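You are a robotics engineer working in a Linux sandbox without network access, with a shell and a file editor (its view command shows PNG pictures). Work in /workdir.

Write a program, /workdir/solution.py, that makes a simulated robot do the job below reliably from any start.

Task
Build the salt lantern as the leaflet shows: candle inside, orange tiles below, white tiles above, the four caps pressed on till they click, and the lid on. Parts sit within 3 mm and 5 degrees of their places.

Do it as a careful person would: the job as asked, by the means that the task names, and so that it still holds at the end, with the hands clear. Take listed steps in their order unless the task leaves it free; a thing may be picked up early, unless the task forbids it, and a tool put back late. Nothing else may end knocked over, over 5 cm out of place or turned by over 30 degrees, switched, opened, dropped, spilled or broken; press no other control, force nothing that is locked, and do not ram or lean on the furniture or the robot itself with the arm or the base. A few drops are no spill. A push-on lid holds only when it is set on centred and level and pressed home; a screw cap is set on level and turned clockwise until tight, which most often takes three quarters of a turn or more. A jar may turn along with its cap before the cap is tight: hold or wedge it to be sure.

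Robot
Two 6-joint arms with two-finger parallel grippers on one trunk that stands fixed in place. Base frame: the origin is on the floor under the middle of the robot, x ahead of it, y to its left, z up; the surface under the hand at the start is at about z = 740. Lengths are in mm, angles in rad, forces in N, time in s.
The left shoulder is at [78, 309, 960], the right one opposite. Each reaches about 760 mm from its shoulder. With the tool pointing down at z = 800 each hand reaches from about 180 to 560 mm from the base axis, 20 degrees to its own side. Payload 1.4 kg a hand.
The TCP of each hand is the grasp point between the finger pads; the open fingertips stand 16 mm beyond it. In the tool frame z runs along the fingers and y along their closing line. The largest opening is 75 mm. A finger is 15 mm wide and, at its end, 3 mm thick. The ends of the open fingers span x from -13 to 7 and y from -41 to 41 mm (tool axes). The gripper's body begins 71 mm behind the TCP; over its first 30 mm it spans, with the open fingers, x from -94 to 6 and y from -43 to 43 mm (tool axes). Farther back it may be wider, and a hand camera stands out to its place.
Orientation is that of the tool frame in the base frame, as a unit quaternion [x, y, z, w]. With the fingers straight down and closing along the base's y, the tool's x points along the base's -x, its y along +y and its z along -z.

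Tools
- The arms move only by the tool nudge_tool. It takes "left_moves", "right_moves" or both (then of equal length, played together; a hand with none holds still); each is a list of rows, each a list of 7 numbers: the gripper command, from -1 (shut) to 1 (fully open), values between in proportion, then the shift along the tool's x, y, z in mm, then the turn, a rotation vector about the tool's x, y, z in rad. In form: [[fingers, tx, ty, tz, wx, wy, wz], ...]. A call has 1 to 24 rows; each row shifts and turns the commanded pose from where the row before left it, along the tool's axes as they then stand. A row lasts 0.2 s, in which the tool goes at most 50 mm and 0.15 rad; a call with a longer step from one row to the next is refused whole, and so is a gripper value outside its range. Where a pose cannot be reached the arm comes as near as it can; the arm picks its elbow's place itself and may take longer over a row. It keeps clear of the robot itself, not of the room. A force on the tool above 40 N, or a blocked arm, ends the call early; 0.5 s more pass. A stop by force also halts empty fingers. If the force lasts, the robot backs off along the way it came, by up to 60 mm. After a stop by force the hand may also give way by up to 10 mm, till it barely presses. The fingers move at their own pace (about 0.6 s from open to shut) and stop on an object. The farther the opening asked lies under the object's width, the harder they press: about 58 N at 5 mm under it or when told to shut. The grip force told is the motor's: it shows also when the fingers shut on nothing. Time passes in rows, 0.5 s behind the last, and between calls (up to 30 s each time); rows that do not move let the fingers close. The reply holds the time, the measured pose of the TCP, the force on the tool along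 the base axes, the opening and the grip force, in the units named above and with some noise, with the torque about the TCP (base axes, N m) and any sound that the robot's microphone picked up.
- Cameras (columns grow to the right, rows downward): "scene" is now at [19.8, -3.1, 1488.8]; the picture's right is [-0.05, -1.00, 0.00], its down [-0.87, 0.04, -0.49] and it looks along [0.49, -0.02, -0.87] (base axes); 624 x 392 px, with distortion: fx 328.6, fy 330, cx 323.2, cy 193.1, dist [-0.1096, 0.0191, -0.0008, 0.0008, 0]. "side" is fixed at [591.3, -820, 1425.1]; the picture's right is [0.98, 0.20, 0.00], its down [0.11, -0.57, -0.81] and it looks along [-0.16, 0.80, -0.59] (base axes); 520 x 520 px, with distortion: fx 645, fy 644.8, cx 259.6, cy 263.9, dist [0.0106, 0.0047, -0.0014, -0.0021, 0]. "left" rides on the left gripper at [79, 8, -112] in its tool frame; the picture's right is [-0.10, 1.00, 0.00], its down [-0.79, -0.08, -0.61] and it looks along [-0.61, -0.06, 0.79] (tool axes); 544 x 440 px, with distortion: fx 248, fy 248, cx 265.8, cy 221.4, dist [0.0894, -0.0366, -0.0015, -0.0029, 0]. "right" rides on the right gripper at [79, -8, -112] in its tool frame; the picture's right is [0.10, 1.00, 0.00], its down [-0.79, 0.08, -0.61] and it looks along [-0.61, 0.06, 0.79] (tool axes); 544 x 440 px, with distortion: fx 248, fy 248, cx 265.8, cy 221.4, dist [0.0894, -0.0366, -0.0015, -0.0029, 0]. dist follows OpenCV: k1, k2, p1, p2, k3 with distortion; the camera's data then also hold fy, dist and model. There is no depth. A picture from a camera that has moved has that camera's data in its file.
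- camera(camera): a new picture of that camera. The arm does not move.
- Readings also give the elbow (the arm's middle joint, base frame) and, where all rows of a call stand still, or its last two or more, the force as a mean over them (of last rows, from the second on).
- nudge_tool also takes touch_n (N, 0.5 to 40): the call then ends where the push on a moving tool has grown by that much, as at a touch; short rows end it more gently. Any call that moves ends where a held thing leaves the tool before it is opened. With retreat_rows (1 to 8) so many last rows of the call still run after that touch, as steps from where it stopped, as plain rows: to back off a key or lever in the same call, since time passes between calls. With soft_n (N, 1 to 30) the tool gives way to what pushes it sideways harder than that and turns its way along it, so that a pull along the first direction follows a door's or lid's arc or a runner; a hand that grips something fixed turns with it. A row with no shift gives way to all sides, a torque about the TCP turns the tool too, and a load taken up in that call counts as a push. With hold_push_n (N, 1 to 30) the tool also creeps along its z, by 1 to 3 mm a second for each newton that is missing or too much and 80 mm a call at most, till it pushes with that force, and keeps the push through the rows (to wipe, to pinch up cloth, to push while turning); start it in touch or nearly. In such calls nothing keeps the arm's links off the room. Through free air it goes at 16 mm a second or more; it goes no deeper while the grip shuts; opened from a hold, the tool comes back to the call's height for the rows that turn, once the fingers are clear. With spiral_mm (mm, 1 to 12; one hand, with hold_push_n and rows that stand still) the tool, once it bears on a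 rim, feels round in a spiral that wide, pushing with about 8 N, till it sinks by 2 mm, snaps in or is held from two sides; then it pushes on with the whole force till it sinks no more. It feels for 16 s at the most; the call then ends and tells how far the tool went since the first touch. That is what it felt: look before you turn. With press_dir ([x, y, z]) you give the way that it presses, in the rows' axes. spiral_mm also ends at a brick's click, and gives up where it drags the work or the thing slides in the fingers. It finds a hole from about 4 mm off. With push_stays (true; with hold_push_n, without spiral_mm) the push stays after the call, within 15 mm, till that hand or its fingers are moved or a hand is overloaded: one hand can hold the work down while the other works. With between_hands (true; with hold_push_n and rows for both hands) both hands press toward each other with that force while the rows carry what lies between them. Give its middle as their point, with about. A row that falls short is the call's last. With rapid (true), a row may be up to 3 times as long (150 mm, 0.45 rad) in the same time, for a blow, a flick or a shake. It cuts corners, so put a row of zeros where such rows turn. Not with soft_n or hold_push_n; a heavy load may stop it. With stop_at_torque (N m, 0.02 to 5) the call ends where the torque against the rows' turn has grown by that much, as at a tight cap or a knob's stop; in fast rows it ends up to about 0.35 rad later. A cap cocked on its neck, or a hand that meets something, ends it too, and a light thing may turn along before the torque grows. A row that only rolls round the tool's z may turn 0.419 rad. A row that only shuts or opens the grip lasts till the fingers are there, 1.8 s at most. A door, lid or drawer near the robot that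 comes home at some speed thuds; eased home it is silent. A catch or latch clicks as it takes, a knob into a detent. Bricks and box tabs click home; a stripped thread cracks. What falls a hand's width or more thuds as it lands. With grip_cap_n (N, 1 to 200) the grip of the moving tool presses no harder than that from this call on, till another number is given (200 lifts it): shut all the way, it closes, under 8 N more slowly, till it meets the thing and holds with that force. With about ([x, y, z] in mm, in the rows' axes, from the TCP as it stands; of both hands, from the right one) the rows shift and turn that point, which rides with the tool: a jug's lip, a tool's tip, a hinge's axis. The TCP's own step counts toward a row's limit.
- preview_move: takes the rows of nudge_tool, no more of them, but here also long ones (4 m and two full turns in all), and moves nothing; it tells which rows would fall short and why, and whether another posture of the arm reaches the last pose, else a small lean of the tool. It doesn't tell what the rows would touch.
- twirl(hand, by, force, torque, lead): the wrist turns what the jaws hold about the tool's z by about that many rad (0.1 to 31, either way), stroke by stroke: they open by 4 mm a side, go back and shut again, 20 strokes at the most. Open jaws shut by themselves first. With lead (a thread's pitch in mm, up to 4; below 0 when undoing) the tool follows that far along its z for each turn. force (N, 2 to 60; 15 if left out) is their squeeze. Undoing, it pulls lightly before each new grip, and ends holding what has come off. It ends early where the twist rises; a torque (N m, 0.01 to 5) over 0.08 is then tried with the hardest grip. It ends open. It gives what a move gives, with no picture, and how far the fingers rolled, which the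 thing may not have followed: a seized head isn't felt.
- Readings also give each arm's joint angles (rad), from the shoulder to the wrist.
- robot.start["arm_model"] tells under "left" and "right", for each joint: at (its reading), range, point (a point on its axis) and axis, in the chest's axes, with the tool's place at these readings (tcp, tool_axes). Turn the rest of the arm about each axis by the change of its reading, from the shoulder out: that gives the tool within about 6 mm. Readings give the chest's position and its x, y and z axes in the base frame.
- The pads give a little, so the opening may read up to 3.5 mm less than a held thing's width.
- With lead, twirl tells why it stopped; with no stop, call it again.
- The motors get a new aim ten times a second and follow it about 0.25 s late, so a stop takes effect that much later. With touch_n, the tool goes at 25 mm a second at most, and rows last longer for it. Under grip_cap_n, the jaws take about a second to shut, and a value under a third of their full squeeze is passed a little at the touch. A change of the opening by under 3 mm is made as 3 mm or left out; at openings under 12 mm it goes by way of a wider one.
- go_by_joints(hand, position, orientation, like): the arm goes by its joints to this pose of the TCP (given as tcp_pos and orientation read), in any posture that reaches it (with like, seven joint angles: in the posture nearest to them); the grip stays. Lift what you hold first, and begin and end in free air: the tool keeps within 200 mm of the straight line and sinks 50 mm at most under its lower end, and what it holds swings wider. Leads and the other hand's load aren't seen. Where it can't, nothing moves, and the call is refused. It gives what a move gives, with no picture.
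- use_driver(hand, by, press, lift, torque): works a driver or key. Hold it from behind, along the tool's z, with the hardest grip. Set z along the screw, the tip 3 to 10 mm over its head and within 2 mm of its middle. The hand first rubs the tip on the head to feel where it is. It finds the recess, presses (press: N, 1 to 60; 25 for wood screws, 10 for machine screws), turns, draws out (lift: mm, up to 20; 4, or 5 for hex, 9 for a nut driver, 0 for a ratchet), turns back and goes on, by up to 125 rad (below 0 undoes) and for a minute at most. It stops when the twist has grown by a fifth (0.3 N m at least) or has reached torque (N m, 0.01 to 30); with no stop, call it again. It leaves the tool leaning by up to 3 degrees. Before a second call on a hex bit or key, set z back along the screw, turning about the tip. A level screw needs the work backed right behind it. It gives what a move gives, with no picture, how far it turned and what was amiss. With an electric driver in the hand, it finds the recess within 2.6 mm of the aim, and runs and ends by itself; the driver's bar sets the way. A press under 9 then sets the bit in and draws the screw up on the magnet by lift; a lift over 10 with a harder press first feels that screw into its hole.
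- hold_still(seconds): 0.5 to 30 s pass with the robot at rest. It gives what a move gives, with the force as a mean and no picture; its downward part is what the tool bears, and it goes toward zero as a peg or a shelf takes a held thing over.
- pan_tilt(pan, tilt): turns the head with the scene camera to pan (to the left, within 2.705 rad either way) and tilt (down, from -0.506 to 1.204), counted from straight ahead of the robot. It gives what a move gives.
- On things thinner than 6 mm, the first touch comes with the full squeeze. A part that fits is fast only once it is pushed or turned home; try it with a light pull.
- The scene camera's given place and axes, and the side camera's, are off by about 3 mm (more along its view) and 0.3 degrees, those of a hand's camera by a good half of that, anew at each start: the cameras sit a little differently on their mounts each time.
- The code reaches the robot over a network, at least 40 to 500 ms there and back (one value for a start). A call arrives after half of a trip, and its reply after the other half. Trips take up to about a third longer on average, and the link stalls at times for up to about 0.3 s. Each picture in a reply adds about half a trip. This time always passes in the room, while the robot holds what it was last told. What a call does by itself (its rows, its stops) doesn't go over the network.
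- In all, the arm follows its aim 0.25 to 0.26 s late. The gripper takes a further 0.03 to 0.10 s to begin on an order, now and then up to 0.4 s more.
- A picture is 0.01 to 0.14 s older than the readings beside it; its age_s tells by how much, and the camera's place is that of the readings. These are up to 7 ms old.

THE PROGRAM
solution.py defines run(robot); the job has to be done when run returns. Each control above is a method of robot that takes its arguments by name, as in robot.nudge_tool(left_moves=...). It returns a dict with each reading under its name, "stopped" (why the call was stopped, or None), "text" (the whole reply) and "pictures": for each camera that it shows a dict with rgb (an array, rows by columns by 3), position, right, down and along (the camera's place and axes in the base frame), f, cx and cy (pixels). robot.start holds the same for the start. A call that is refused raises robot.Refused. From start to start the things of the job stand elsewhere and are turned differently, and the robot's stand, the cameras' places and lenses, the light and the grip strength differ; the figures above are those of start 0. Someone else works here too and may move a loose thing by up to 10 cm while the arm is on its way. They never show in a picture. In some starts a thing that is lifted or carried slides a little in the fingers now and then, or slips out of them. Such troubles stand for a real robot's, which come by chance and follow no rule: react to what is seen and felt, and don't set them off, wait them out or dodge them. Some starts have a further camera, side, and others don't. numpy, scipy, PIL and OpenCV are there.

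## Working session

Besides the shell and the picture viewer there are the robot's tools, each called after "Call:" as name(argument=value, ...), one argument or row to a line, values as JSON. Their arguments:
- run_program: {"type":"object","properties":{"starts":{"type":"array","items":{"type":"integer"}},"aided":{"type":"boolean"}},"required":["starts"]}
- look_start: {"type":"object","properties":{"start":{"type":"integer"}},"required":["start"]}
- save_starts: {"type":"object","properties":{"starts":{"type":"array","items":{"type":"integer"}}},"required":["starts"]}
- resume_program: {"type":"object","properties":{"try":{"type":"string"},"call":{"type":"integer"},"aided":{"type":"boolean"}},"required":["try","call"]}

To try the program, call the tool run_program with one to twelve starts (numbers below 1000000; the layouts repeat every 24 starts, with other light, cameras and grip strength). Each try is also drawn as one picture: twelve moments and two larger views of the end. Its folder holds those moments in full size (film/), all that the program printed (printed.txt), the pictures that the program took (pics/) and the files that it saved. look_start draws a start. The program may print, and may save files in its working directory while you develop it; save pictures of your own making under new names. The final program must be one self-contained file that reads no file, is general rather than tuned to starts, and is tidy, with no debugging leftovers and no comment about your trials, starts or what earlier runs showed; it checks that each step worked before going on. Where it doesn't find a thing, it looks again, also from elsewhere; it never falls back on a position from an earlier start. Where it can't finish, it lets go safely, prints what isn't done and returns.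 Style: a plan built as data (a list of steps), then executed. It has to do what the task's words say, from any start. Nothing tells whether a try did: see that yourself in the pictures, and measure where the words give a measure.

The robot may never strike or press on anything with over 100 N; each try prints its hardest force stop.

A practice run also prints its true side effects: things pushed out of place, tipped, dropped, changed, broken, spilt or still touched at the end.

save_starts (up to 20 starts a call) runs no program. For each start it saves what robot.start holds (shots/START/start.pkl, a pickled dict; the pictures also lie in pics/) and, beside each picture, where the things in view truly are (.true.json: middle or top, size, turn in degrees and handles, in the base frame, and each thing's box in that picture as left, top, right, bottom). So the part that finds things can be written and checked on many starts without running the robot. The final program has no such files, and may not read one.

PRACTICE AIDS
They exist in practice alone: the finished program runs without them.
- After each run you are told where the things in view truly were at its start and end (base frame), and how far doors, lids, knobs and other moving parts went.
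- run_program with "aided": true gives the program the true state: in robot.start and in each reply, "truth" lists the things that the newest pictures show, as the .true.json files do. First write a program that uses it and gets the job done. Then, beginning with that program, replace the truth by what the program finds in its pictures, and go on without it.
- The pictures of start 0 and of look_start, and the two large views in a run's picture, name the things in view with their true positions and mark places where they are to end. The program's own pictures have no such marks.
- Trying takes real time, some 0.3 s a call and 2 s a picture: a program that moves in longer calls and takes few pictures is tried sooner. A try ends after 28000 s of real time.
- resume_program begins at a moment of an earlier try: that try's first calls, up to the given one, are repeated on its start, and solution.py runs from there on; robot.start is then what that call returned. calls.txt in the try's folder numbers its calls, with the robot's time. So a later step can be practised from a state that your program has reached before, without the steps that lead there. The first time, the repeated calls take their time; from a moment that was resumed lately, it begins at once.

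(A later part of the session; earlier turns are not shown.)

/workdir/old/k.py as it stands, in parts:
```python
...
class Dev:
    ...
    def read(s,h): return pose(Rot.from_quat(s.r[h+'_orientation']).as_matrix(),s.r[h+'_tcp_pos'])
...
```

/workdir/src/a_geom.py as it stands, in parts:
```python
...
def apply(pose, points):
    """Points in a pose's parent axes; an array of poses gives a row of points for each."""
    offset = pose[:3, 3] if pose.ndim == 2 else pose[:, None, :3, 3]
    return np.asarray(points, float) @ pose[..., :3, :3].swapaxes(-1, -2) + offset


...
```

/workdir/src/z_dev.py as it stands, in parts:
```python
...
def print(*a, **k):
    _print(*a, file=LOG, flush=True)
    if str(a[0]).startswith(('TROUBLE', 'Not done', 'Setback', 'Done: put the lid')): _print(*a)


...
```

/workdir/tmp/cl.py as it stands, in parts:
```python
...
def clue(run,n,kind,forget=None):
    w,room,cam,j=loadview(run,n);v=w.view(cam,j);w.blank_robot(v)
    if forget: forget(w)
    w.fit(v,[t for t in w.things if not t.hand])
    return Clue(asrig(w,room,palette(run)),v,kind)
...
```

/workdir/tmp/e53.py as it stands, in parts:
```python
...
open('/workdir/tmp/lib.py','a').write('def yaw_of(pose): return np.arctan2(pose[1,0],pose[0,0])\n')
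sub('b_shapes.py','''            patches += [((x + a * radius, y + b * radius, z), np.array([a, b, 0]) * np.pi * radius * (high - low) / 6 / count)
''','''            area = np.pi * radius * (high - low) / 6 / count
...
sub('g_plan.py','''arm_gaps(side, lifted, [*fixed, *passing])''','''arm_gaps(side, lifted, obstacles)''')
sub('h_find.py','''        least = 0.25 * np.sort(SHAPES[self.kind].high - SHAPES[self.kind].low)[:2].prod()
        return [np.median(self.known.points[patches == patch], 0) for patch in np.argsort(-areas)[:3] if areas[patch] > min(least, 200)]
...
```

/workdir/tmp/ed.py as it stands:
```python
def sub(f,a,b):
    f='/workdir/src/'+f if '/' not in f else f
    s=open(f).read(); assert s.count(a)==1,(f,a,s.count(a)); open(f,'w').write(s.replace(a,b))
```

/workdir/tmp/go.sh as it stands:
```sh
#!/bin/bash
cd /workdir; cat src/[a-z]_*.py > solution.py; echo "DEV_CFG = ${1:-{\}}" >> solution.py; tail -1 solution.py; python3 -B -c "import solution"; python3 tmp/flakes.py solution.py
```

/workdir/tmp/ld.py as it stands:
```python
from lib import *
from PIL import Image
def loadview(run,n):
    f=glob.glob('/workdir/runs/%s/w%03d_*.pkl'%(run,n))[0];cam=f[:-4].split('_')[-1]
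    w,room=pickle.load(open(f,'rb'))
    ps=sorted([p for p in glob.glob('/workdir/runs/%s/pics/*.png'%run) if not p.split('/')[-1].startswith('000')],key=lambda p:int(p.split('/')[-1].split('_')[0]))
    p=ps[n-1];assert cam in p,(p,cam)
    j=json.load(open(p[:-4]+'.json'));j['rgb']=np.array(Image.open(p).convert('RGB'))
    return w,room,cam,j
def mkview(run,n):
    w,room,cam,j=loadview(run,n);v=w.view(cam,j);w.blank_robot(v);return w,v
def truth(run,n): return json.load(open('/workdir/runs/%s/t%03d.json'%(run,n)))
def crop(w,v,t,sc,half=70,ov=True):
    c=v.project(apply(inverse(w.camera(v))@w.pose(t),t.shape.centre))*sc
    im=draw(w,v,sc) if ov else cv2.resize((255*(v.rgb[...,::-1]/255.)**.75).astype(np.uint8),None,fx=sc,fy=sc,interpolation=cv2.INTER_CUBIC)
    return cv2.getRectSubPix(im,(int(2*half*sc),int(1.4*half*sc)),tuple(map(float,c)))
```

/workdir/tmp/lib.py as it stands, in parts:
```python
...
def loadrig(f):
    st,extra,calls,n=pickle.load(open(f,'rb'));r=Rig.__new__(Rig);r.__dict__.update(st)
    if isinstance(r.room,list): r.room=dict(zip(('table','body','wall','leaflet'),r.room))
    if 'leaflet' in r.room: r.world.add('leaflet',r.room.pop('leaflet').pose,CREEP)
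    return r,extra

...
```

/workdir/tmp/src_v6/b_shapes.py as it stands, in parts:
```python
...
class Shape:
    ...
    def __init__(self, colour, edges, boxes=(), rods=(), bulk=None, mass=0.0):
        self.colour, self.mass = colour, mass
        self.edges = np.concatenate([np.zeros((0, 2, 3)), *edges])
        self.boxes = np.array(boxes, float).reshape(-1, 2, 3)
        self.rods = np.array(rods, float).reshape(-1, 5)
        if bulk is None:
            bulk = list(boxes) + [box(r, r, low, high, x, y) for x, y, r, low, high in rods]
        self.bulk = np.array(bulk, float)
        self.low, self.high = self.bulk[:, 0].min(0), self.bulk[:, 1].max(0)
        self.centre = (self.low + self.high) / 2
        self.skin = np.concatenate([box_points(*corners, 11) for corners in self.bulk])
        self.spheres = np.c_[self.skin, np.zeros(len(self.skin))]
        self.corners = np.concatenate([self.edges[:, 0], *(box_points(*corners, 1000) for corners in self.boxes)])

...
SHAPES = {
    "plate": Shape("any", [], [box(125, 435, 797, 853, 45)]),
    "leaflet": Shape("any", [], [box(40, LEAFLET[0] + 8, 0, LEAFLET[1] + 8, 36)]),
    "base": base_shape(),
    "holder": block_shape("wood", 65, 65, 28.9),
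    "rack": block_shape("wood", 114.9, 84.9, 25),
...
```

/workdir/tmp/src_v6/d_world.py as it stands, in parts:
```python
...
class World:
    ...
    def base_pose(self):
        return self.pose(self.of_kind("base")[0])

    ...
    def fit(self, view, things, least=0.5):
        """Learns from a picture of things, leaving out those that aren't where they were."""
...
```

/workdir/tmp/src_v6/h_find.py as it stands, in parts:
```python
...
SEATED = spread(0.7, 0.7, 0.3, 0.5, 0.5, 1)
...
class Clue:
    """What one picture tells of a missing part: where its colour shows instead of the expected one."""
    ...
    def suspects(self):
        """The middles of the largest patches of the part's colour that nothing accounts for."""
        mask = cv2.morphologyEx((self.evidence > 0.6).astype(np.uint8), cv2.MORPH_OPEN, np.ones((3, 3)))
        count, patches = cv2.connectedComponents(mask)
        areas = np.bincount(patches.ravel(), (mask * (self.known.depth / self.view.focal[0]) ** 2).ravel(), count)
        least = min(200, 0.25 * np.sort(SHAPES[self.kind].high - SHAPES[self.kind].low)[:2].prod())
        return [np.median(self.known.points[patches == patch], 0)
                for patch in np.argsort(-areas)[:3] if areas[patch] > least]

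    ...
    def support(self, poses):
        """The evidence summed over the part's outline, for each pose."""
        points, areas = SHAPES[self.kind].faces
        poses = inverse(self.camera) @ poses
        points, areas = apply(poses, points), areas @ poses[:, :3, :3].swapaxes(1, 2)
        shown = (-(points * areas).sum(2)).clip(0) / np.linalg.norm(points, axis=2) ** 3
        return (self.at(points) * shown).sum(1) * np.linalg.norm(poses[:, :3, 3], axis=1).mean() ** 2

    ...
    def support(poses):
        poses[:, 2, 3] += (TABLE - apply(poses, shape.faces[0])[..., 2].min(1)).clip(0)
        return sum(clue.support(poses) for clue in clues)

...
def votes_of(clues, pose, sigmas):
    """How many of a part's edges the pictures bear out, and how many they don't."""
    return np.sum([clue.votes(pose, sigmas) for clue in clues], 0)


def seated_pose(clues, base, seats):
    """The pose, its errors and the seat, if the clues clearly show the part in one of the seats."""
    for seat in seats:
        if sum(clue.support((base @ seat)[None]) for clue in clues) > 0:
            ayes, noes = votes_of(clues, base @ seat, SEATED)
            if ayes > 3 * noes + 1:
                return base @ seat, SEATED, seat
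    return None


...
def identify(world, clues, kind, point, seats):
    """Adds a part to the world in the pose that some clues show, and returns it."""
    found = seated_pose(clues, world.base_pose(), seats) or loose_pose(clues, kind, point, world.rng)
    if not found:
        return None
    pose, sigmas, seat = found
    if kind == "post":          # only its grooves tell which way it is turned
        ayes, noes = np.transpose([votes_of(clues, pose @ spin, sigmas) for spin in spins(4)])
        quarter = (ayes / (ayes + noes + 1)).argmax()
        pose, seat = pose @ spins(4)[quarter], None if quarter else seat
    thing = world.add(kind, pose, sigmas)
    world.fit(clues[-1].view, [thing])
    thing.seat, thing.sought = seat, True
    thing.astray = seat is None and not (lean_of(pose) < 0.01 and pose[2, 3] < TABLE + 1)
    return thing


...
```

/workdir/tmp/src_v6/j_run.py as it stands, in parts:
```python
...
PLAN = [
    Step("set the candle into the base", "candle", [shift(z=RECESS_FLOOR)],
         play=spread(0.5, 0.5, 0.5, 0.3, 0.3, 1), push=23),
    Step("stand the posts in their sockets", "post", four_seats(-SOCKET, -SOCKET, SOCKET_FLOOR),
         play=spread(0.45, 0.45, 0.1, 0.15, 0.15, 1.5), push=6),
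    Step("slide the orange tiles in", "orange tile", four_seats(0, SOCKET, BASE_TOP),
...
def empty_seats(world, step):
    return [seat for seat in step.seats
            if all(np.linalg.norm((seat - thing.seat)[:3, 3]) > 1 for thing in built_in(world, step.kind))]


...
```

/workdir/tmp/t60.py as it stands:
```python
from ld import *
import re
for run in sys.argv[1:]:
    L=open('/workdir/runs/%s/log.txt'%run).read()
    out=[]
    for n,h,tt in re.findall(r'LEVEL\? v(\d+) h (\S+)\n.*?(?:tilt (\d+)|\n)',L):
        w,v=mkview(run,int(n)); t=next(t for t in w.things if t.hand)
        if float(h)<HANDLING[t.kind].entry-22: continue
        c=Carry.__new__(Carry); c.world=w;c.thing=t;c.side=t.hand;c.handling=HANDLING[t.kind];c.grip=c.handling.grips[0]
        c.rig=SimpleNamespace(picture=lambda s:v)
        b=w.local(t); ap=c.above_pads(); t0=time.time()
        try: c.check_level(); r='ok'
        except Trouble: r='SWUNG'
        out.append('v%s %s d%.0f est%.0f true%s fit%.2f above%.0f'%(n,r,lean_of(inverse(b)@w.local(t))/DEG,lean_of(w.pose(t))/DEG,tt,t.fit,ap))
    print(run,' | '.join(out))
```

View /workdir/tmp/m.png

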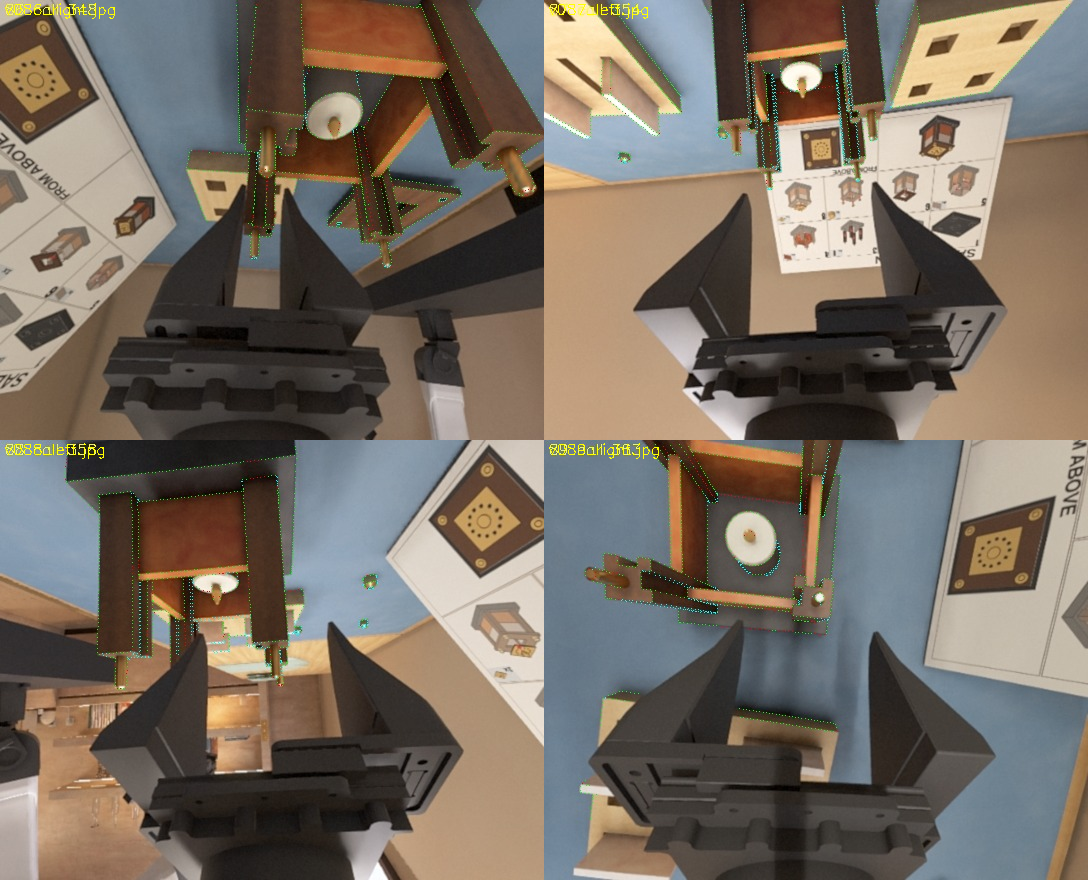

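```bash
cd /workdir/tmp; ls ../runs/029_start204/pics | head -8 | tr '\n' ' '; ls ../runs/029_start204/pics/*.png | wc -l; ls ../runs/029_start204/w*.pkl | wc -l; sed -i 's/    p=ps\[n-1\];/    ps=ps[len(ps)-len(glob.glob("\/workdir\/runs\/%s\/w*.pkl"%run)):];p=ps[n-1];/' ld.py; python3 t60.py 029_start204; cat > t62.py <<'E'
from ld import *
import re
# every examine that had seats: support and votes of the seated hypothesis
for d in sorted(sum((glob.glob('/workdir/runs/%s_start*'%a) for a in sys.argv[1:]),[])):
    run=d.split('/')[-1]
    try: L=open(d+'/log.txt').read()
    except: continue
    for m in re.finditer(r'EXAMINE (.*?) \[(.*?)\] v(\d+)\.\.(\d+) seats (\d+) -> (.*)',L):
        kind=m.group(1)
        if m.group(5)=='0': continue
        st=re.findall(r'## state at call (\d+)',L[:m.start()])[-1]
        try: r,_=loadrig(d+'/s%03d.pkl'%int(st))
        except Exception as e: print(run,e); break
        clues=[]
        for n in range(int(m.group(3)),int(m.group(4))+1):
            w,v=mkview(run,n); w.fit(v,[t for t in w.things if not t.hand]); r.world=w; clues.append(Clue(r,v,kind))
        step=next(s for s in PLAN if s.kind==kind); p=np.array(m.group(2).split(),float); base=w.base_pose()
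        for seat in empty_seats(w,step):
            if np.linalg.norm(apply(base@seat,SHAPES[kind].centre)-p)>120: continue
            print(run[:3],run[9:],kind,'sup',[int(c.support((base@seat)[None])[0]) for c in clues],'votes',votes_of(clues,base@seat,SEATED),'at',apply(base@seat,SHAPES[kind].centre).round(),'|',m.group(6)[:100])
E
python3 t62.py 025 026 028 | cut -c1-230
```

```text
291_right.json 291_right.png 292_right.json 292_right.png 296_right.json 296_right.png 298_right.json 298_right.png 60
59
029_start204 v4 SWUNG d6 est6 true6 fit0.96 above-7 | v5 SWUNG d8 est7 true12 fit0.88 above-7 | v7 SWUNG d24 est25 true27 fit0.95 above-6 | v8 SWUNG d31 est31 true26 fit0.79 above-7 | v34 ok d0 est2 true179 fit0.90 above9 | v35 ok d0 est0 true178 fit0.88 above8 | v47 ok d0 est1 true1 fit0.85 above9 | v48 ok d0 est0 true1 fit1.00 above8 | v56 ok d0 est1 true2 fit0.95 above7 | v57 ok d0 est0 true1 fit0.96 above6
025 117 candle sup [850, 421, 1209] votes [14.51  5.53] at [427. -57. 790.] | [425.6 -58.1 792.6] lean 2 yaw -59  TRUE batter [3.4 11.1 -1.6] tilt 1 yaw 99.0
025 117 orange tile sup [566, 0, 275] votes [6.22 0.21] at [475. -62. 793.] | [475.2 -62.2 792.9] lean 0 yaw -92 SEATED TRUE orange [1.8 15.2 1.1] tilt 0 yaw 90.0
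025 125 orange tile sup [96, 1921, 1030] votes [6.65 1.34] at [ 422. -100.  793.] | [422.1 -99.8 793.1] lean 0 yaw 179 SEATED TRUE orange [6.9 5.8 -0.1] tilt 0 yaw 0.0
025 125 orange tile sup [-2504, -29, -611] votes [2.1  4.81] at [470. -54. 793.] | [422.1 -99.8 793.1] lean 0 yaw 179 SEATED TRUE orange [6.9 5.8 -0.1] tilt 0 yaw 0.0
025 126 orange tile sup [-2558, -663, -2353] votes [1.71 6.12] at [472. -99. 793.] | [519.3 -145.8 793.1] lean 0 yaw -90 SEATED TRUE orange [6.7 -0.2 0.9] tilt 0 yaw 90.0
025 126 orange tile sup [-2130, -991, -1503] votes [1.83 5.99] at [ 425. -146.  793.] | [519.3 -145.8 793.1] lean 0 yaw -90 SEATED TRUE orange [6.7 -0.2 0.9] tilt 0 yaw 90.0
025 126 orange tile sup [-1049, -2578, -3622] votes [1.46 6.82] at [ 472. -193.  793.] | [519.3 -145.8 793.1] lean 0 yaw -90 SEATED TRUE orange [6.7 -0.2 0.9] tilt 0 yaw 90.0
025 126 orange tile sup [510, -220, 0] votes [6.7  0.56] at [ 519. -146.  793.] | [519.3 -145.8 793.1] lean 0 yaw -90 SEATED TRUE orange [6.7 -0.2 0.9] tilt 0 yaw 90.0
025 127 orange tile sup [-779, -2535, -2302] votes [1.53 5.08] at [435. -54. 793.] | [529.8 -55.6 793.2] lean 0 yaw -91 SEATED TRUE orange [-2.8 8.6 0.8] tilt 0 yaw 90.0
025 127 orange tile sup [-2215, -1498, -175] votes [1.6  4.32] at [ 482. -102.  793.] | [529.8 -55.6 793.2] lean 0 yaw -91 SEATED TRUE orange [-2.8 8.6 0.8] tilt 0 yaw 90.0
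025 127 orange tile sup [0, 86, 1313] votes [5.56 1.16] at [529. -56. 793.] | [529.8 -55.6 793.2] lean 0 yaw -91 SEATED TRUE orange [-2.8 8.6 0.8] tilt 0 yaw 90.0
025 128 orange tile sup [0, 510, 1826] votes [5.55 0.26] at [ 488. -100.  793.] | [488.1 -99.7 792.9] lean 1 yaw -90 SEATED TRUE orange [-11.1 2.7 1.1] tilt 0 yaw 90.0
025 129 orange tile sup [-2526, -948, -3597] votes [1.93 7.05] at [483. -31. 793.] | [529.0 17.0 793.0] lean 0 yaw -88 SEATED TRUE orange [-2.0 -14.0 1.0] tilt 0 yaw -90.0
025 129 orange tile sup [396, 1293, 0] votes [5.13 0.47] at [529.  17. 793.] | [529.0 17.0 793.0] lean 0 yaw -88 SEATED TRUE orange [-2.0 -14.0 1.0] tilt 0 yaw -90.0
025 130 orange tile sup [-1145, -3611, -2745] votes [0.94 7.19] at [428.  48. 793.] | [474.9 0.8 792.9] lean 0 yaw -91 SEATED TRUE orange [2.1 2.2 1.1] tilt 0 yaw 90.0
025 130 orange tile sup [-1203, -1484, -2140] votes [1.93 6.78] at [381.   1. 793.] | [474.9 0.8 792.9] lean 0 yaw -91 SEATED TRUE orange [2.1 2.2 1.1] tilt 0 yaw 90.0
025 130 orange tile sup [-2766, -2339, -1104] votes [1.83 5.74] at [427. -46. 793.] | [474.9 0.8 792.9] lean 0 yaw -91 SEATED TRUE orange [2.1 2.2 1.1] tilt 0 yaw 90.0
025 130 orange tile sup [176, 0, 636] votes [5.04 0.66] at [475.   1. 793.] | [474.9 0.8 792.9] lean 0 yaw -91 SEATED TRUE orange [2.1 2.2 1.1] tilt 0 yaw 90.0
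025 132 orange tile sup [-2504, -2628, -1218] votes [1.45 4.82] at [434. -38. 793.] | [527.9 -35.6 792.9] lean 0 yaw -89 SEATED TRUE orange [-0.9 -10.4 1.1] tilt 0 yaw 90.0
025 132 orange tile sup [-1758, -395, -3763] votes [2.11 5.85] at [482. -84. 793.] | [527.9 -35.6 792.9] lean 0 yaw -89 SEATED TRUE orange [-0.9 -10.4 1.1] tilt 0 yaw 90.0
025 132 orange tile sup [456, 455, 0] votes [4.79 0.84] at [528. -36. 793.] | [527.9 -35.6 792.9] lean 0 yaw -89 SEATED TRUE orange [-0.9 -10.4 1.1] tilt 0 yaw 90.0
025 134 orange tile sup [-1011, -836, -2117] votes [2.38 5.2 ] at [445. -46. 793.] | [539.4 -45.1 793.0] lean 0 yaw -90 SEATED TRUE orange [-11.4 -1.9 1.0] tilt 0 yaw 90.0
025 134 orange tile sup [-2765, -2166, -1231] votes [1.74 5.36] at [492. -93. 793.] | [539.4 -45.1 793.0] lean 0 yaw -90 SEATED TRUE orange [-11.4 -1.9 1.0] tilt 0 yaw 90.0
025 134 orange tile sup [-352, 0, 541] votes [4.79 0.64] at [539. -45. 793.] | [539.4 -45.1 793.0] lean 0 yaw -90 SEATED TRUE orange [-11.4 -1.9 1.0] tilt 0 yaw 90.0
026 135 orange tile sup [-3100, -2642, -2710] votes [1.19 6.61] at [479.  14. 793.] | [527.4 -30.8 793.0] lean 0 yaw -89 SEATED TRUE orange [-0.4 -16.2 1.0] tilt 0 yaw 90.0
026 135 orange tile sup [0, 1226, 654] votes [4.9  0.54] at [528. -31. 793.] | [527.4 -30.8 793.0] lean 0 yaw -89 SEATED TRUE orange [-0.4 -16.2 1.0] tilt 0 yaw 90.0
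026 137 orange tile sup [-3663, -1675, -2740] votes [1.2  6.98] at [ 440. -103.  793.] | [486.7 -150.8 793.0] lean 0 yaw -90 SEATED TRUE orange [-9.7 3.8 1.0] tilt 0 yaw 90.0
026 137 orange tile sup [-1438, -2441, -1315] votes [2.3  6.38] at [ 392. -150.  793.] | [486.7 -150.8 793.0] lean 0 yaw -90 SEATED TRUE orange [-9.7 3.8 1.0] tilt 0 yaw 90.0
026 137 orange tile sup [-1377, -1698, -1180] votes [0.87 6.12] at [ 439. -197.  793.] | [486.7 -150.8 793.0] lean 0 yaw -90 SEATED TRUE orange [-9.7 3.8 1.0] tilt 0 yaw 90.0
026 137 orange tile sup [0, 43, 1509] votes [5.07 0.85] at [ 486. -151.  793.] | [486.7 -150.8 793.0] lean 0 yaw -90 SEATED TRUE orange [-9.7 3.8 1.0] tilt 0 yaw 90.0
026 139 lid sup [1668, -586, 3387] votes [30.23  3.49] at [427. -94. 892.] | [425.1 -93.3 891.4] lean 0 yaw 0 SEATED TRUE brass  [3.9 -2.7 -0.4] tilt 0 yaw -180.0
026 140 orange tile sup [-99, -1766, -2366] votes [1.8  4.74] at [475. -45. 793.] | [522.5 -91.6 793.1] lean 0 yaw -89 SEATED TRUE orange [4.5 -5.4 0.9] tilt 0 yaw 90.0
026 140 orange tile sup [228, 303, 0] votes [4.83 0.99] at [523. -92. 793.] | [522.5 -91.6 793.1] lean 0 yaw -89 SEATED TRUE orange [4.5 -5.4 0.9] tilt 0 yaw 90.0
026 141 orange tile sup [-3817, -2485, -2442] votes [1.18 5.19] at [430. -11. 793.] | [476.2 -59.1 793.0] lean 0 yaw -92 SEATED TRUE orange [1.8 12.1 1.0] tilt 0 yaw 90.0
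026 141 orange tile sup [-1231, -391, -1401] votes [2.99 6.48] at [382. -57. 793.] | [476.2 -59.1 793.0] lean 0 yaw -92 SEATED TRUE orange [1.8 12.1 1.0] tilt 0 yaw 90.0
026 141 orange tile sup [-2796, -755, -3553] votes [1.67 5.22] at [ 428. -105.  793.] | [476.2 -59.1 793.0] lean 0 yaw -92 SEATED TRUE orange [1.8 12.1 1.0] tilt 0 yaw 90.0
026 141 orange tile sup [0, 825, 0] votes [2.6  0.27] at [476. -59. 793.] | [476.2 -59.1 793.0] lean 0 yaw -92 SEATED TRUE orange [1.8 12.1 1.0] tilt 0 yaw 90.0
026 142 orange tile sup [-2774, -107, -2193] votes [0.42 2.63] at [ 422. -100.  793.] | [423.0 -193.2 793.1] lean 1 yaw -180 SEATED TRUE orange [7.0 -0.8 -0.1] tilt 0 yaw 0.0
026 142 orange tile sup [628, 1373, 1289] votes [6.95 0.8 ] at [ 423. -194.  793.] | [423.0 -193.2 793.1] lean 1 yaw -180 SEATED TRUE orange [7.0 -0.8 -0.1] tilt 0 yaw 0.0
026 142 orange tile sup [-182, -990, -64] votes [3.49 3.32] at [ 470. -146.  793.] | [423.0 -193.2 793.1] lean 1 yaw -180 SEATED TRUE orange [7.0 -0.8 -0.1] tilt 0 yaw 0.0
026 142 orange tile sup [-538, 0, 457] votes [3.99 1.23] at [ 469. -146.  793.] | [468.6 -151.8 836.3] lean 72 yaw -101  TRUE orange [8.4 4.8 -42.3] tilt 0 yaw 90.0
026 142 orange tile sup [0, 906, 0] votes [2.36 0.22] at [ 469. -146.  793.] | [469.3 -146.4 793.1] lean 0 yaw -90 SEATED TRUE orange [7.7 -0.6 0.9] tilt 0 yaw 90.0
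026 144 orange tile sup [-1175, -2126, -1259] votes [1.92 6.78] at [432. -44. 793.] | [526.2 -43.0 792.9] lean 0 yaw -89 SEATED TRUE orange [0.8 -4.0 1.1] tilt 0 yaw 90.0
026 144 orange tile sup [-2792, -1147, -3818] votes [1.78 7.09] at [480. -91. 793.] | [526.2 -43.0 792.9] lean 0 yaw -89 SEATED TRUE orange [0.8 -4.0 1.1] tilt 0 yaw 90.0
026 144 orange tile sup [-206, 314, 0] votes [5.06 0.44] at [526. -43. 793.] | [526.2 -43.0 792.9] lean 0 yaw -89 SEATED TRUE orange [0.8 -4.0 1.1] tilt 0 yaw 90.0
026 144 orange tile sup [1428, 2046, 1031] votes [7.53 0.54] at [480. -91. 793.] | [479.3 -90.6 792.9] lean 0 yaw -180 SEATED TRUE orange [0.7 -3.4 0.1] tilt 0 yaw 0.0
026 145 orange tile sup [-811, -2173, -1088] votes [1.85 4.16] at [428. -53. 793.] | [521.7 -54.0 792.9] lean 0 yaw -91 SEATED TRUE orange [5.3 7.0 1.1] tilt 0 yaw 90.0
026 145 orange tile sup [-2073, -1041, -2492] votes [1.84 5.41] at [ 474. -101.  793.] | [521.7 -54.0 792.9] lean 0 yaw -91 SEATED TRUE orange [5.3 7.0 1.1] tilt 0 yaw 90.0
026 145 orange tile sup [0, -13, 657] votes [6.7  0.48] at [522. -54. 793.] | [521.7 -54.0 792.9] lean 0 yaw -91 SEATED TRUE orange [5.3 7.0 1.1] tilt 0 yaw 90.0
026 146 orange tile sup [-3095, -2721, -2729] votes [0.97 7.06] at [525. -55. 793.] | [570.9 -103.0 793.0] lean 0 yaw -91 SEATED TRUE orange [5.1 5.0 1.0] tilt 0 yaw 90.0
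026 146 orange tile sup [-1593, -1225, -1121] votes [1.93 6.11] at [ 524. -149.  793.] | [570.9 -103.0 793.0] lean 0 yaw -91 SEATED TRUE orange [5.1 5.0 1.0] tilt 0 yaw 90.0
026 146 orange tile sup [173, 528, 467] votes [7.93 0.38] at [ 571. -103.  793.] | [570.9 -103.0 793.0] lean 0 yaw -91 SEATED TRUE orange [5.1 5.0 1.0] tilt 0 yaw 90.0
028 204 orange tile sup [-2088, -2451, -806] votes [1.4  3.83] at [434. -39. 793.] | [528.3 -36.8 792.9] lean 0 yaw -89 SEATED TRUE orange [-1.3 -11.2 1.1] tilt 0 yaw 91.0
028 204 orange tile sup [-187, 423, 0] votes [6.34 0.73] at [528. -37. 793.] | [528.3 -36.8 792.9] lean 0 yaw -89 SEATED TRUE orange [-1.3 -11.2 1.1] tilt 0 yaw 91.0
028 204 lid sup [3461, 3303, 2469] votes [29.84  3.18] at [481. -37. 892.] | [480.2 -37.3 891.7] lean 0 yaw 2 SEATED TRUE brass  [-1.2 -8.7 -0.7] tilt 0 yaw -89.0
```

```bash
cd /workdir/tmp; cat > e63.py <<'E'
from ed import sub
sub('h_find.py', '''def seated_pose(clues, base, seats):
    """The pose, its errors and the seat, if the clues clearly show the part in one of the seats."""
    for seat in seats:
        if sum(clue.support((base @ seat)[None]) for clue in clues) > 0:
            ayes, noes = votes_of(clues, base @ seat, SEATED)
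            if ayes > 3 * noes + 1:
''', '''def seated_pose(clues, kind, base, seats):
    """The pose, its errors and the seat, if the clues clearly show the part in one of the seats."""
    for seat in seats:
        if sum(clue.support((base @ seat)[None]) for clue in clues) > -0.1 * SHAPES[kind].sides[1:].prod():
            ayes, noes = votes_of(clues, base @ seat, SEATED)
            if ayes > 2.3 * noes + 1:
''')
sub('h_find.py', 'seated_pose(clues, world.base_pose(), seats)', 'seated_pose(clues, kind, world.base_pose(), seats)')
sub('h_find.py', 'np.sort(SHAPES[self.kind].high - SHAPES[self.kind].low)[:2].prod()', 'SHAPES[self.kind].sides[:2].prod()')
sub('b_shapes.py', '''        self.centre = (self.low + self.high) / 2
''', '''        self.centre, self.sides = (self.low + self.high) / 2, np.sort(self.high - self.low)
''')
E
python3 e63.py; cd ..; S="{'shallow orange tile': [(12,0,0),(13,0,0),(12,0,0),(13,0,0)], 'shallow white tile': [(12,0,0),(13,0,0),(12,0,0),(13,0,0)]}"; tmp/go.sh "{'drops': {'200': $S, '203': $S, '210': $S}}"
```

```text
DEV_CFG = {'drops': {'200': {'shallow orange tile': [(12,0,0),(13,0,0),(12,0,0),(13,0,0)], 'shallow white tile': [(12,0,0),(13,0,0),(12,0,0),(13,0,0)]}, '203': {'shallow orange tile': [(12,0,0),(13,0,0),(12,0,0),(13,0,0)], 'shallow white tile': [(12,0,0),(13,0,0),(12,0,0),(13,0,0)]}, '210': {'shallow orange tile': [(12,0,0),(13,0,0),(12,0,0),(13,0,0)], 'shallow white tile': [(12,0,0),(13,0,0),(12,0,0),(13,0,0)]}}}
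UNDEFINED resumed in run 2570
```

Call:
run_program(
  starts=[200,203,210],
  aided=true,
)

```text
start 200: the program ran to its end; ended at 1566 s after 874 calls; force stops 0; side effects: none; picture: runs/031_start200/film.png
truly, at the start (base frame, mm): battery candle middle [483.0, 289.0, 771.0], turned 17.0 degrees; grooved post middle [490.0, 140.0, 822.0], turned 11.0 degrees; grooved post middle [503.0, 71.0, 822.0], turned 11.0 degrees; grooved post middle [572.0, 84.0, 822.0], turned -169.0 degrees; grooved post middle [559.0, 153.0, 822.0], turned -169.0 degrees; orange salt tile middle [269.0, -246.0, 777.0], turned 6.0 degrees; orange salt tile middle [393.0, -273.0, 777.0], turned 6.0 degrees; orange salt tile middle [278.0, -326.0, 777.0], turned 6.0 degrees; orange salt tile middle [402.0, -353.0, 777.0], turned 6.0 degrees; white salt tile middle [388.0, -233.0, 777.0], turned 6.0 degrees; white salt tile middle [273.0, -286.0, 777.0], turned 6.0 degrees; white salt tile middle [397.0, -313.0, 777.0], turned 6.0 degrees; white salt tile middle [282.0, -366.0, 777.0], turned 6.0 degrees; walnut top frame middle [247.0, 97.0, 759.0], turned -111.0 degrees; brass lantern lid middle [264.0, 278.0, 755.0], turned 55.0 degrees; brass cap middle [317.0, -162.0, 748.0], turned 8.0 degrees
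truly, at the end (base frame, mm): battery candle middle [430.0, -97.0, 791.0], turned 76.0 degrees; grooved post middle [383.0, -145.0, 824.0], turned 0.0 degrees; grooved post middle [477.0, -145.0, 824.0], turned 90.0 degrees; grooved post middle [477.0, -50.0, 824.0], turned 180.0 degrees; grooved post middle [383.0, -50.0, 824.0], turned -90.0 degrees; orange salt tile middle [430.0, -145.0, 793.0], turned 0.0 degrees; orange salt tile middle [382.0, -98.0, 793.0], turned 90.0 degrees; orange salt tile middle [477.0, -98.0, 793.0], turned 90.0 degrees; orange salt tile middle [429.0, -51.0, 793.0], turned 0.0 degrees; white salt tile middle [429.0, -145.0, 845.0], turned 0.0 degrees; white salt tile middle [477.0, -98.0, 845.0], turned 89.0 degrees; white salt tile middle [430.0, -50.0, 845.0], turned 0.0 degrees; white salt tile middle [383.0, -98.0, 845.0], turned 90.0 degrees; walnut top frame middle [430.0, -98.0, 878.0], turned -180.0 degrees; brass lantern lid middle [429.0, -97.0, 891.0], turned 90.0 degrees; brass cap middle [479.0, -48.0, 892.0], turned -37.0 degrees
Setback: the orange tile hangs by the fingertips.
Setback: the right arm fell short: stopped in row 3 (right hand): the held thing left the tool; the commanded pose is now the measured one.
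Setback: the orange tile hangs by the fingertips.
Setback: the orange tile hangs by the fingertips.
Setback: the white tile hangs by the fingertips.
Setback: the white tile hangs by the fingertips.
Setback: the white tile hangs by the fingertips.
Setback: the white tile hangs by the fingertips.
Setback: the cap isn't where it was.
Done: put the lid on.

start 203: the program ran to its end; ended at 1709 s after 911 calls; force stops 0; side effects: none; picture: runs/031_start203/film.png
truly, at the start (base frame, mm): battery candle middle [542.0, 237.0, 771.0], turned -70.0 degrees; grooved post middle [503.0, 92.0, 822.0], turned -2.0 degrees; grooved post middle [500.0, 22.0, 822.0], turned -2.0 degrees; grooved post middle [570.0, 19.0, 822.0], turned 178.0 degrees; grooved post middle [572.0, 89.0, 822.0], turned 178.0 degrees; orange salt tile middle [346.0, -323.0, 777.0], turned 3.0 degrees; orange salt tile middle [468.0, -357.0, 777.0], turned 3.0 degrees; orange salt tile middle [350.0, -403.0, 777.0], turned 3.0 degrees; orange salt tile middle [472.0, -436.0, 777.0], turned 3.0 degrees; white salt tile middle [465.0, -317.0, 777.0], turned 3.0 degrees; white salt tile middle [348.0, -363.0, 777.0], turned 3.0 degrees; white salt tile middle [470.0, -397.0, 777.0], turned 3.0 degrees; white salt tile middle [352.0, -443.0, 777.0], turned 3.0 degrees; walnut top frame middle [267.0, -44.0, 759.0], turned -100.0 degrees; brass lantern lid middle [329.0, 126.0, 755.0], turned 131.0 degrees; brass cap middle [240.0, -159.0, 748.0], turned -68.0 degrees
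truly, at the end (base frame, mm): battery candle middle [430.0, -148.0, 791.0], turned -29.0 degrees; grooved post middle [383.0, -194.0, 824.0], turned 0.0 degrees; grooved post middle [477.0, -195.0, 824.0], turned 90.0 degrees; grooved post middle [383.0, -100.0, 824.0], turned -90.0 degrees; grooved post middle [477.0, -100.0, 824.0], turned 179.0 degrees; orange salt tile middle [430.0, -100.0, 793.0], turned 0.0 degrees; orange salt tile middle [477.0, -148.0, 793.0], turned 90.0 degrees; orange salt tile middle [383.0, -147.0, 793.0], turned 90.0 degrees; orange salt tile middle [430.0, -195.0, 793.0], turned 0.0 degrees; white salt tile middle [477.0, -148.0, 845.0], turned 90.0 degrees; white salt tile middle [430.0, -100.0, 845.0], turned 0.0 degrees; white salt tile middle [383.0, -147.0, 845.0], turned 90.0 degrees; white salt tile middle [429.0, -195.0, 845.0], turned 0.0 degrees; walnut top frame middle [429.0, -148.0, 878.0], turned 180.0 degrees; brass lantern lid middle [429.0, -148.0, 891.0], turned 90.0 degrees; brass cap middle [479.0, -98.0, 892.0], turned -40.0 degrees
Setback: the orange tile hangs by the fingertips.
Setback: the orange tile hangs by the fingertips.
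Setback: the orange tile hangs by the fingertips.
Setback: the orange tile hangs by the fingertips.
Setback: the white tile hangs by the fingertips.
Setback: the white tile hangs by the fingertips.
Setback: the white tile hangs by the fingertips.
Setback: the white tile hangs by the fingertips.
Done: put the lid on.

start 210: the program ran to its end; ended at 1566 s after 913 calls; force stops 0; side effects: none; picture: runs/031_start210/film.png
truly, at the start (base frame, mm): battery candle middle [304.0, 155.0, 771.0], turned -45.0 degrees; grooved post middle [523.0, 93.0, 822.0], turned 0.0 degrees; grooved post middle [523.0, 23.0, 822.0], turned 0.0 degrees; grooved post middle [593.0, 23.0, 822.0], turned 180.0 degrees; grooved post middle [593.0, 93.0, 822.0], turned 180.0 degrees; orange salt tile middle [412.0, -307.0, 777.0], turned -1.0 degrees; orange salt tile middle [532.0, -348.0, 777.0], turned -1.0 degrees; orange salt tile middle [411.0, -387.0, 777.0], turned -1.0 degrees; orange salt tile middle [531.0, -428.0, 777.0], turned -1.0 degrees; white salt tile middle [532.0, -308.0, 777.0], turned -1.0 degrees; white salt tile middle [412.0, -347.0, 777.0], turned -1.0 degrees; white salt tile middle [531.0, -388.0, 777.0], turned -1.0 degrees; white salt tile middle [411.0, -427.0, 777.0], turned -1.0 degrees; walnut top frame middle [394.0, 32.0, 759.0], turned -92.0 degrees; brass lantern lid middle [607.0, 200.0, 755.0], turned 131.0 degrees; brass cap middle [302.0, -480.0, 748.0], turned 142.0 degrees
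truly, at the end (base frame, mm): battery candle middle [480.0, -147.0, 791.0], turned -150.0 degrees; grooved post middle [527.0, -195.0, 824.0], turned 90.0 degrees; grooved post middle [433.0, -194.0, 824.0], turned 0.0 degrees; grooved post middle [433.0, -100.0, 824.0], turned -90.0 degrees; grooved post middle [527.0, -100.0, 824.0], turned -180.0 degrees; orange salt tile middle [479.0, -100.0, 793.0], turned 0.0 degrees; orange salt tile middle [480.0, -194.0, 793.0], turned 0.0 degrees; orange salt tile middle [527.0, -148.0, 793.0], turned 90.0 degrees; orange salt tile middle [433.0, -148.0, 793.0], turned 90.0 degrees; white salt tile middle [480.0, -194.0, 845.0], turned 0.0 degrees; white salt tile middle [479.0, -100.0, 845.0], turned 0.0 degrees; white salt tile middle [433.0, -148.0, 845.0], turned 90.0 degrees; white salt tile middle [527.0, -148.0, 845.0], turned 90.0 degrees; walnut top frame middle [481.0, -148.0, 878.0], turned -180.0 degrees; brass lantern lid middle [481.0, -148.0, 891.0], turned 91.0 degrees; brass cap middle [529.0, -98.0, 892.0], turned -69.0 degrees
Setback: the orange tile hangs by the fingertips.
Setback: the orange tile hangs by the fingertips.
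Setback: the orange tile hangs by the fingertips.
Setback: the orange tile hangs by the fingertips.
Setback: the right arm fell short: stopped in row 4 (right hand): the held thing left the tool; the commanded pose is now the measured one.
Setback: the white tile hangs by the fingertips.
Setback: the white tile hangs by the fingertips.
Setback: the white tile hangs by the fingertips.
Setback: the left arm fell short: stopped in row 4 (left hand): the held thing left the tool; the commanded pose is now the measured one.
Done: put the lid on.
```

```bash
cd /workdir && ls src && cat src/[a-y]_*.py > solution.py && python3 tmp/flakes.py solution.py all; wc solution.py; python3 -c "import ast;ast.parse(open('solution.py').read())"; grep -n -i -E "debug|dev_|truth|open\(|pickle|imwrite|start ?[0-9]+" solution.py | head -30
```

```text
a_geom.py
b_shapes.py
c_vision.py
d_world.py
e_motion.py
f_survey.py
g_plan.py
h_find.py
i_hand.py
j_run.py
z_dev.py
unused local swing in between 95
unused local travel in between 95
unused local low in uprights 205
unused local high in uprights 205
unused local area in faces 245
unused local x in faces 245
unused local y in faces 245
unused local a in faces 245
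unused local b in faces 245
unused local gap in box_points 291
unused local width in finger_slices 379
unused local sign in finger_slices 379
unused local z in finger_slices 379
unused local thick in finger_slices 379
unused local width in hand_spheres 386
unused local near in hand_spheres 386
unused local far in hand_spheres 386
unused local thick in hand_spheres 386
unused local xy in edge_maps 489
unused local strength in edge_maps 489
unused local disc in edge_maps 489
unused local aside in edge_samples 536
unused local model in edge_samples 536
unused local kind in of_kind 738
unused local self in note_fit 938
unused local without in at_rest 1022
unused local obstacles in arm_gaps 1051
unused local far in arm_gaps 1051
unused local frames in arm_gaps 1051
unused local start in creep 1234
unused local need in way_out 1270
unused local but in look 1339
unused local tips in frames 1529
unused local frames in frames 1529
unused local turned in table_places 1622
unused local side in falls 1652
unused local obstacles in falls 1652
unused local base in direct_move 1713
unused local take in detour 1738
unused local least in suspects 1775
unused local sigmas in all_stances 1848
unused local score in all_stances 1848
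unused local distances in vantage_points 1857
unused local pose in votes_of 1906
unused local sigmas in votes_of 1906
unused local up in check_hold 2039
unused local x in four_seats 2204
unused local y in four_seats 2204
unused local z in four_seats 2204
unused local world in empty_seats 2234
unused local points in true_seat 2239
unused globals ['run']
stored only set()
long lines []
  2373  13999 116006 solution.py
```

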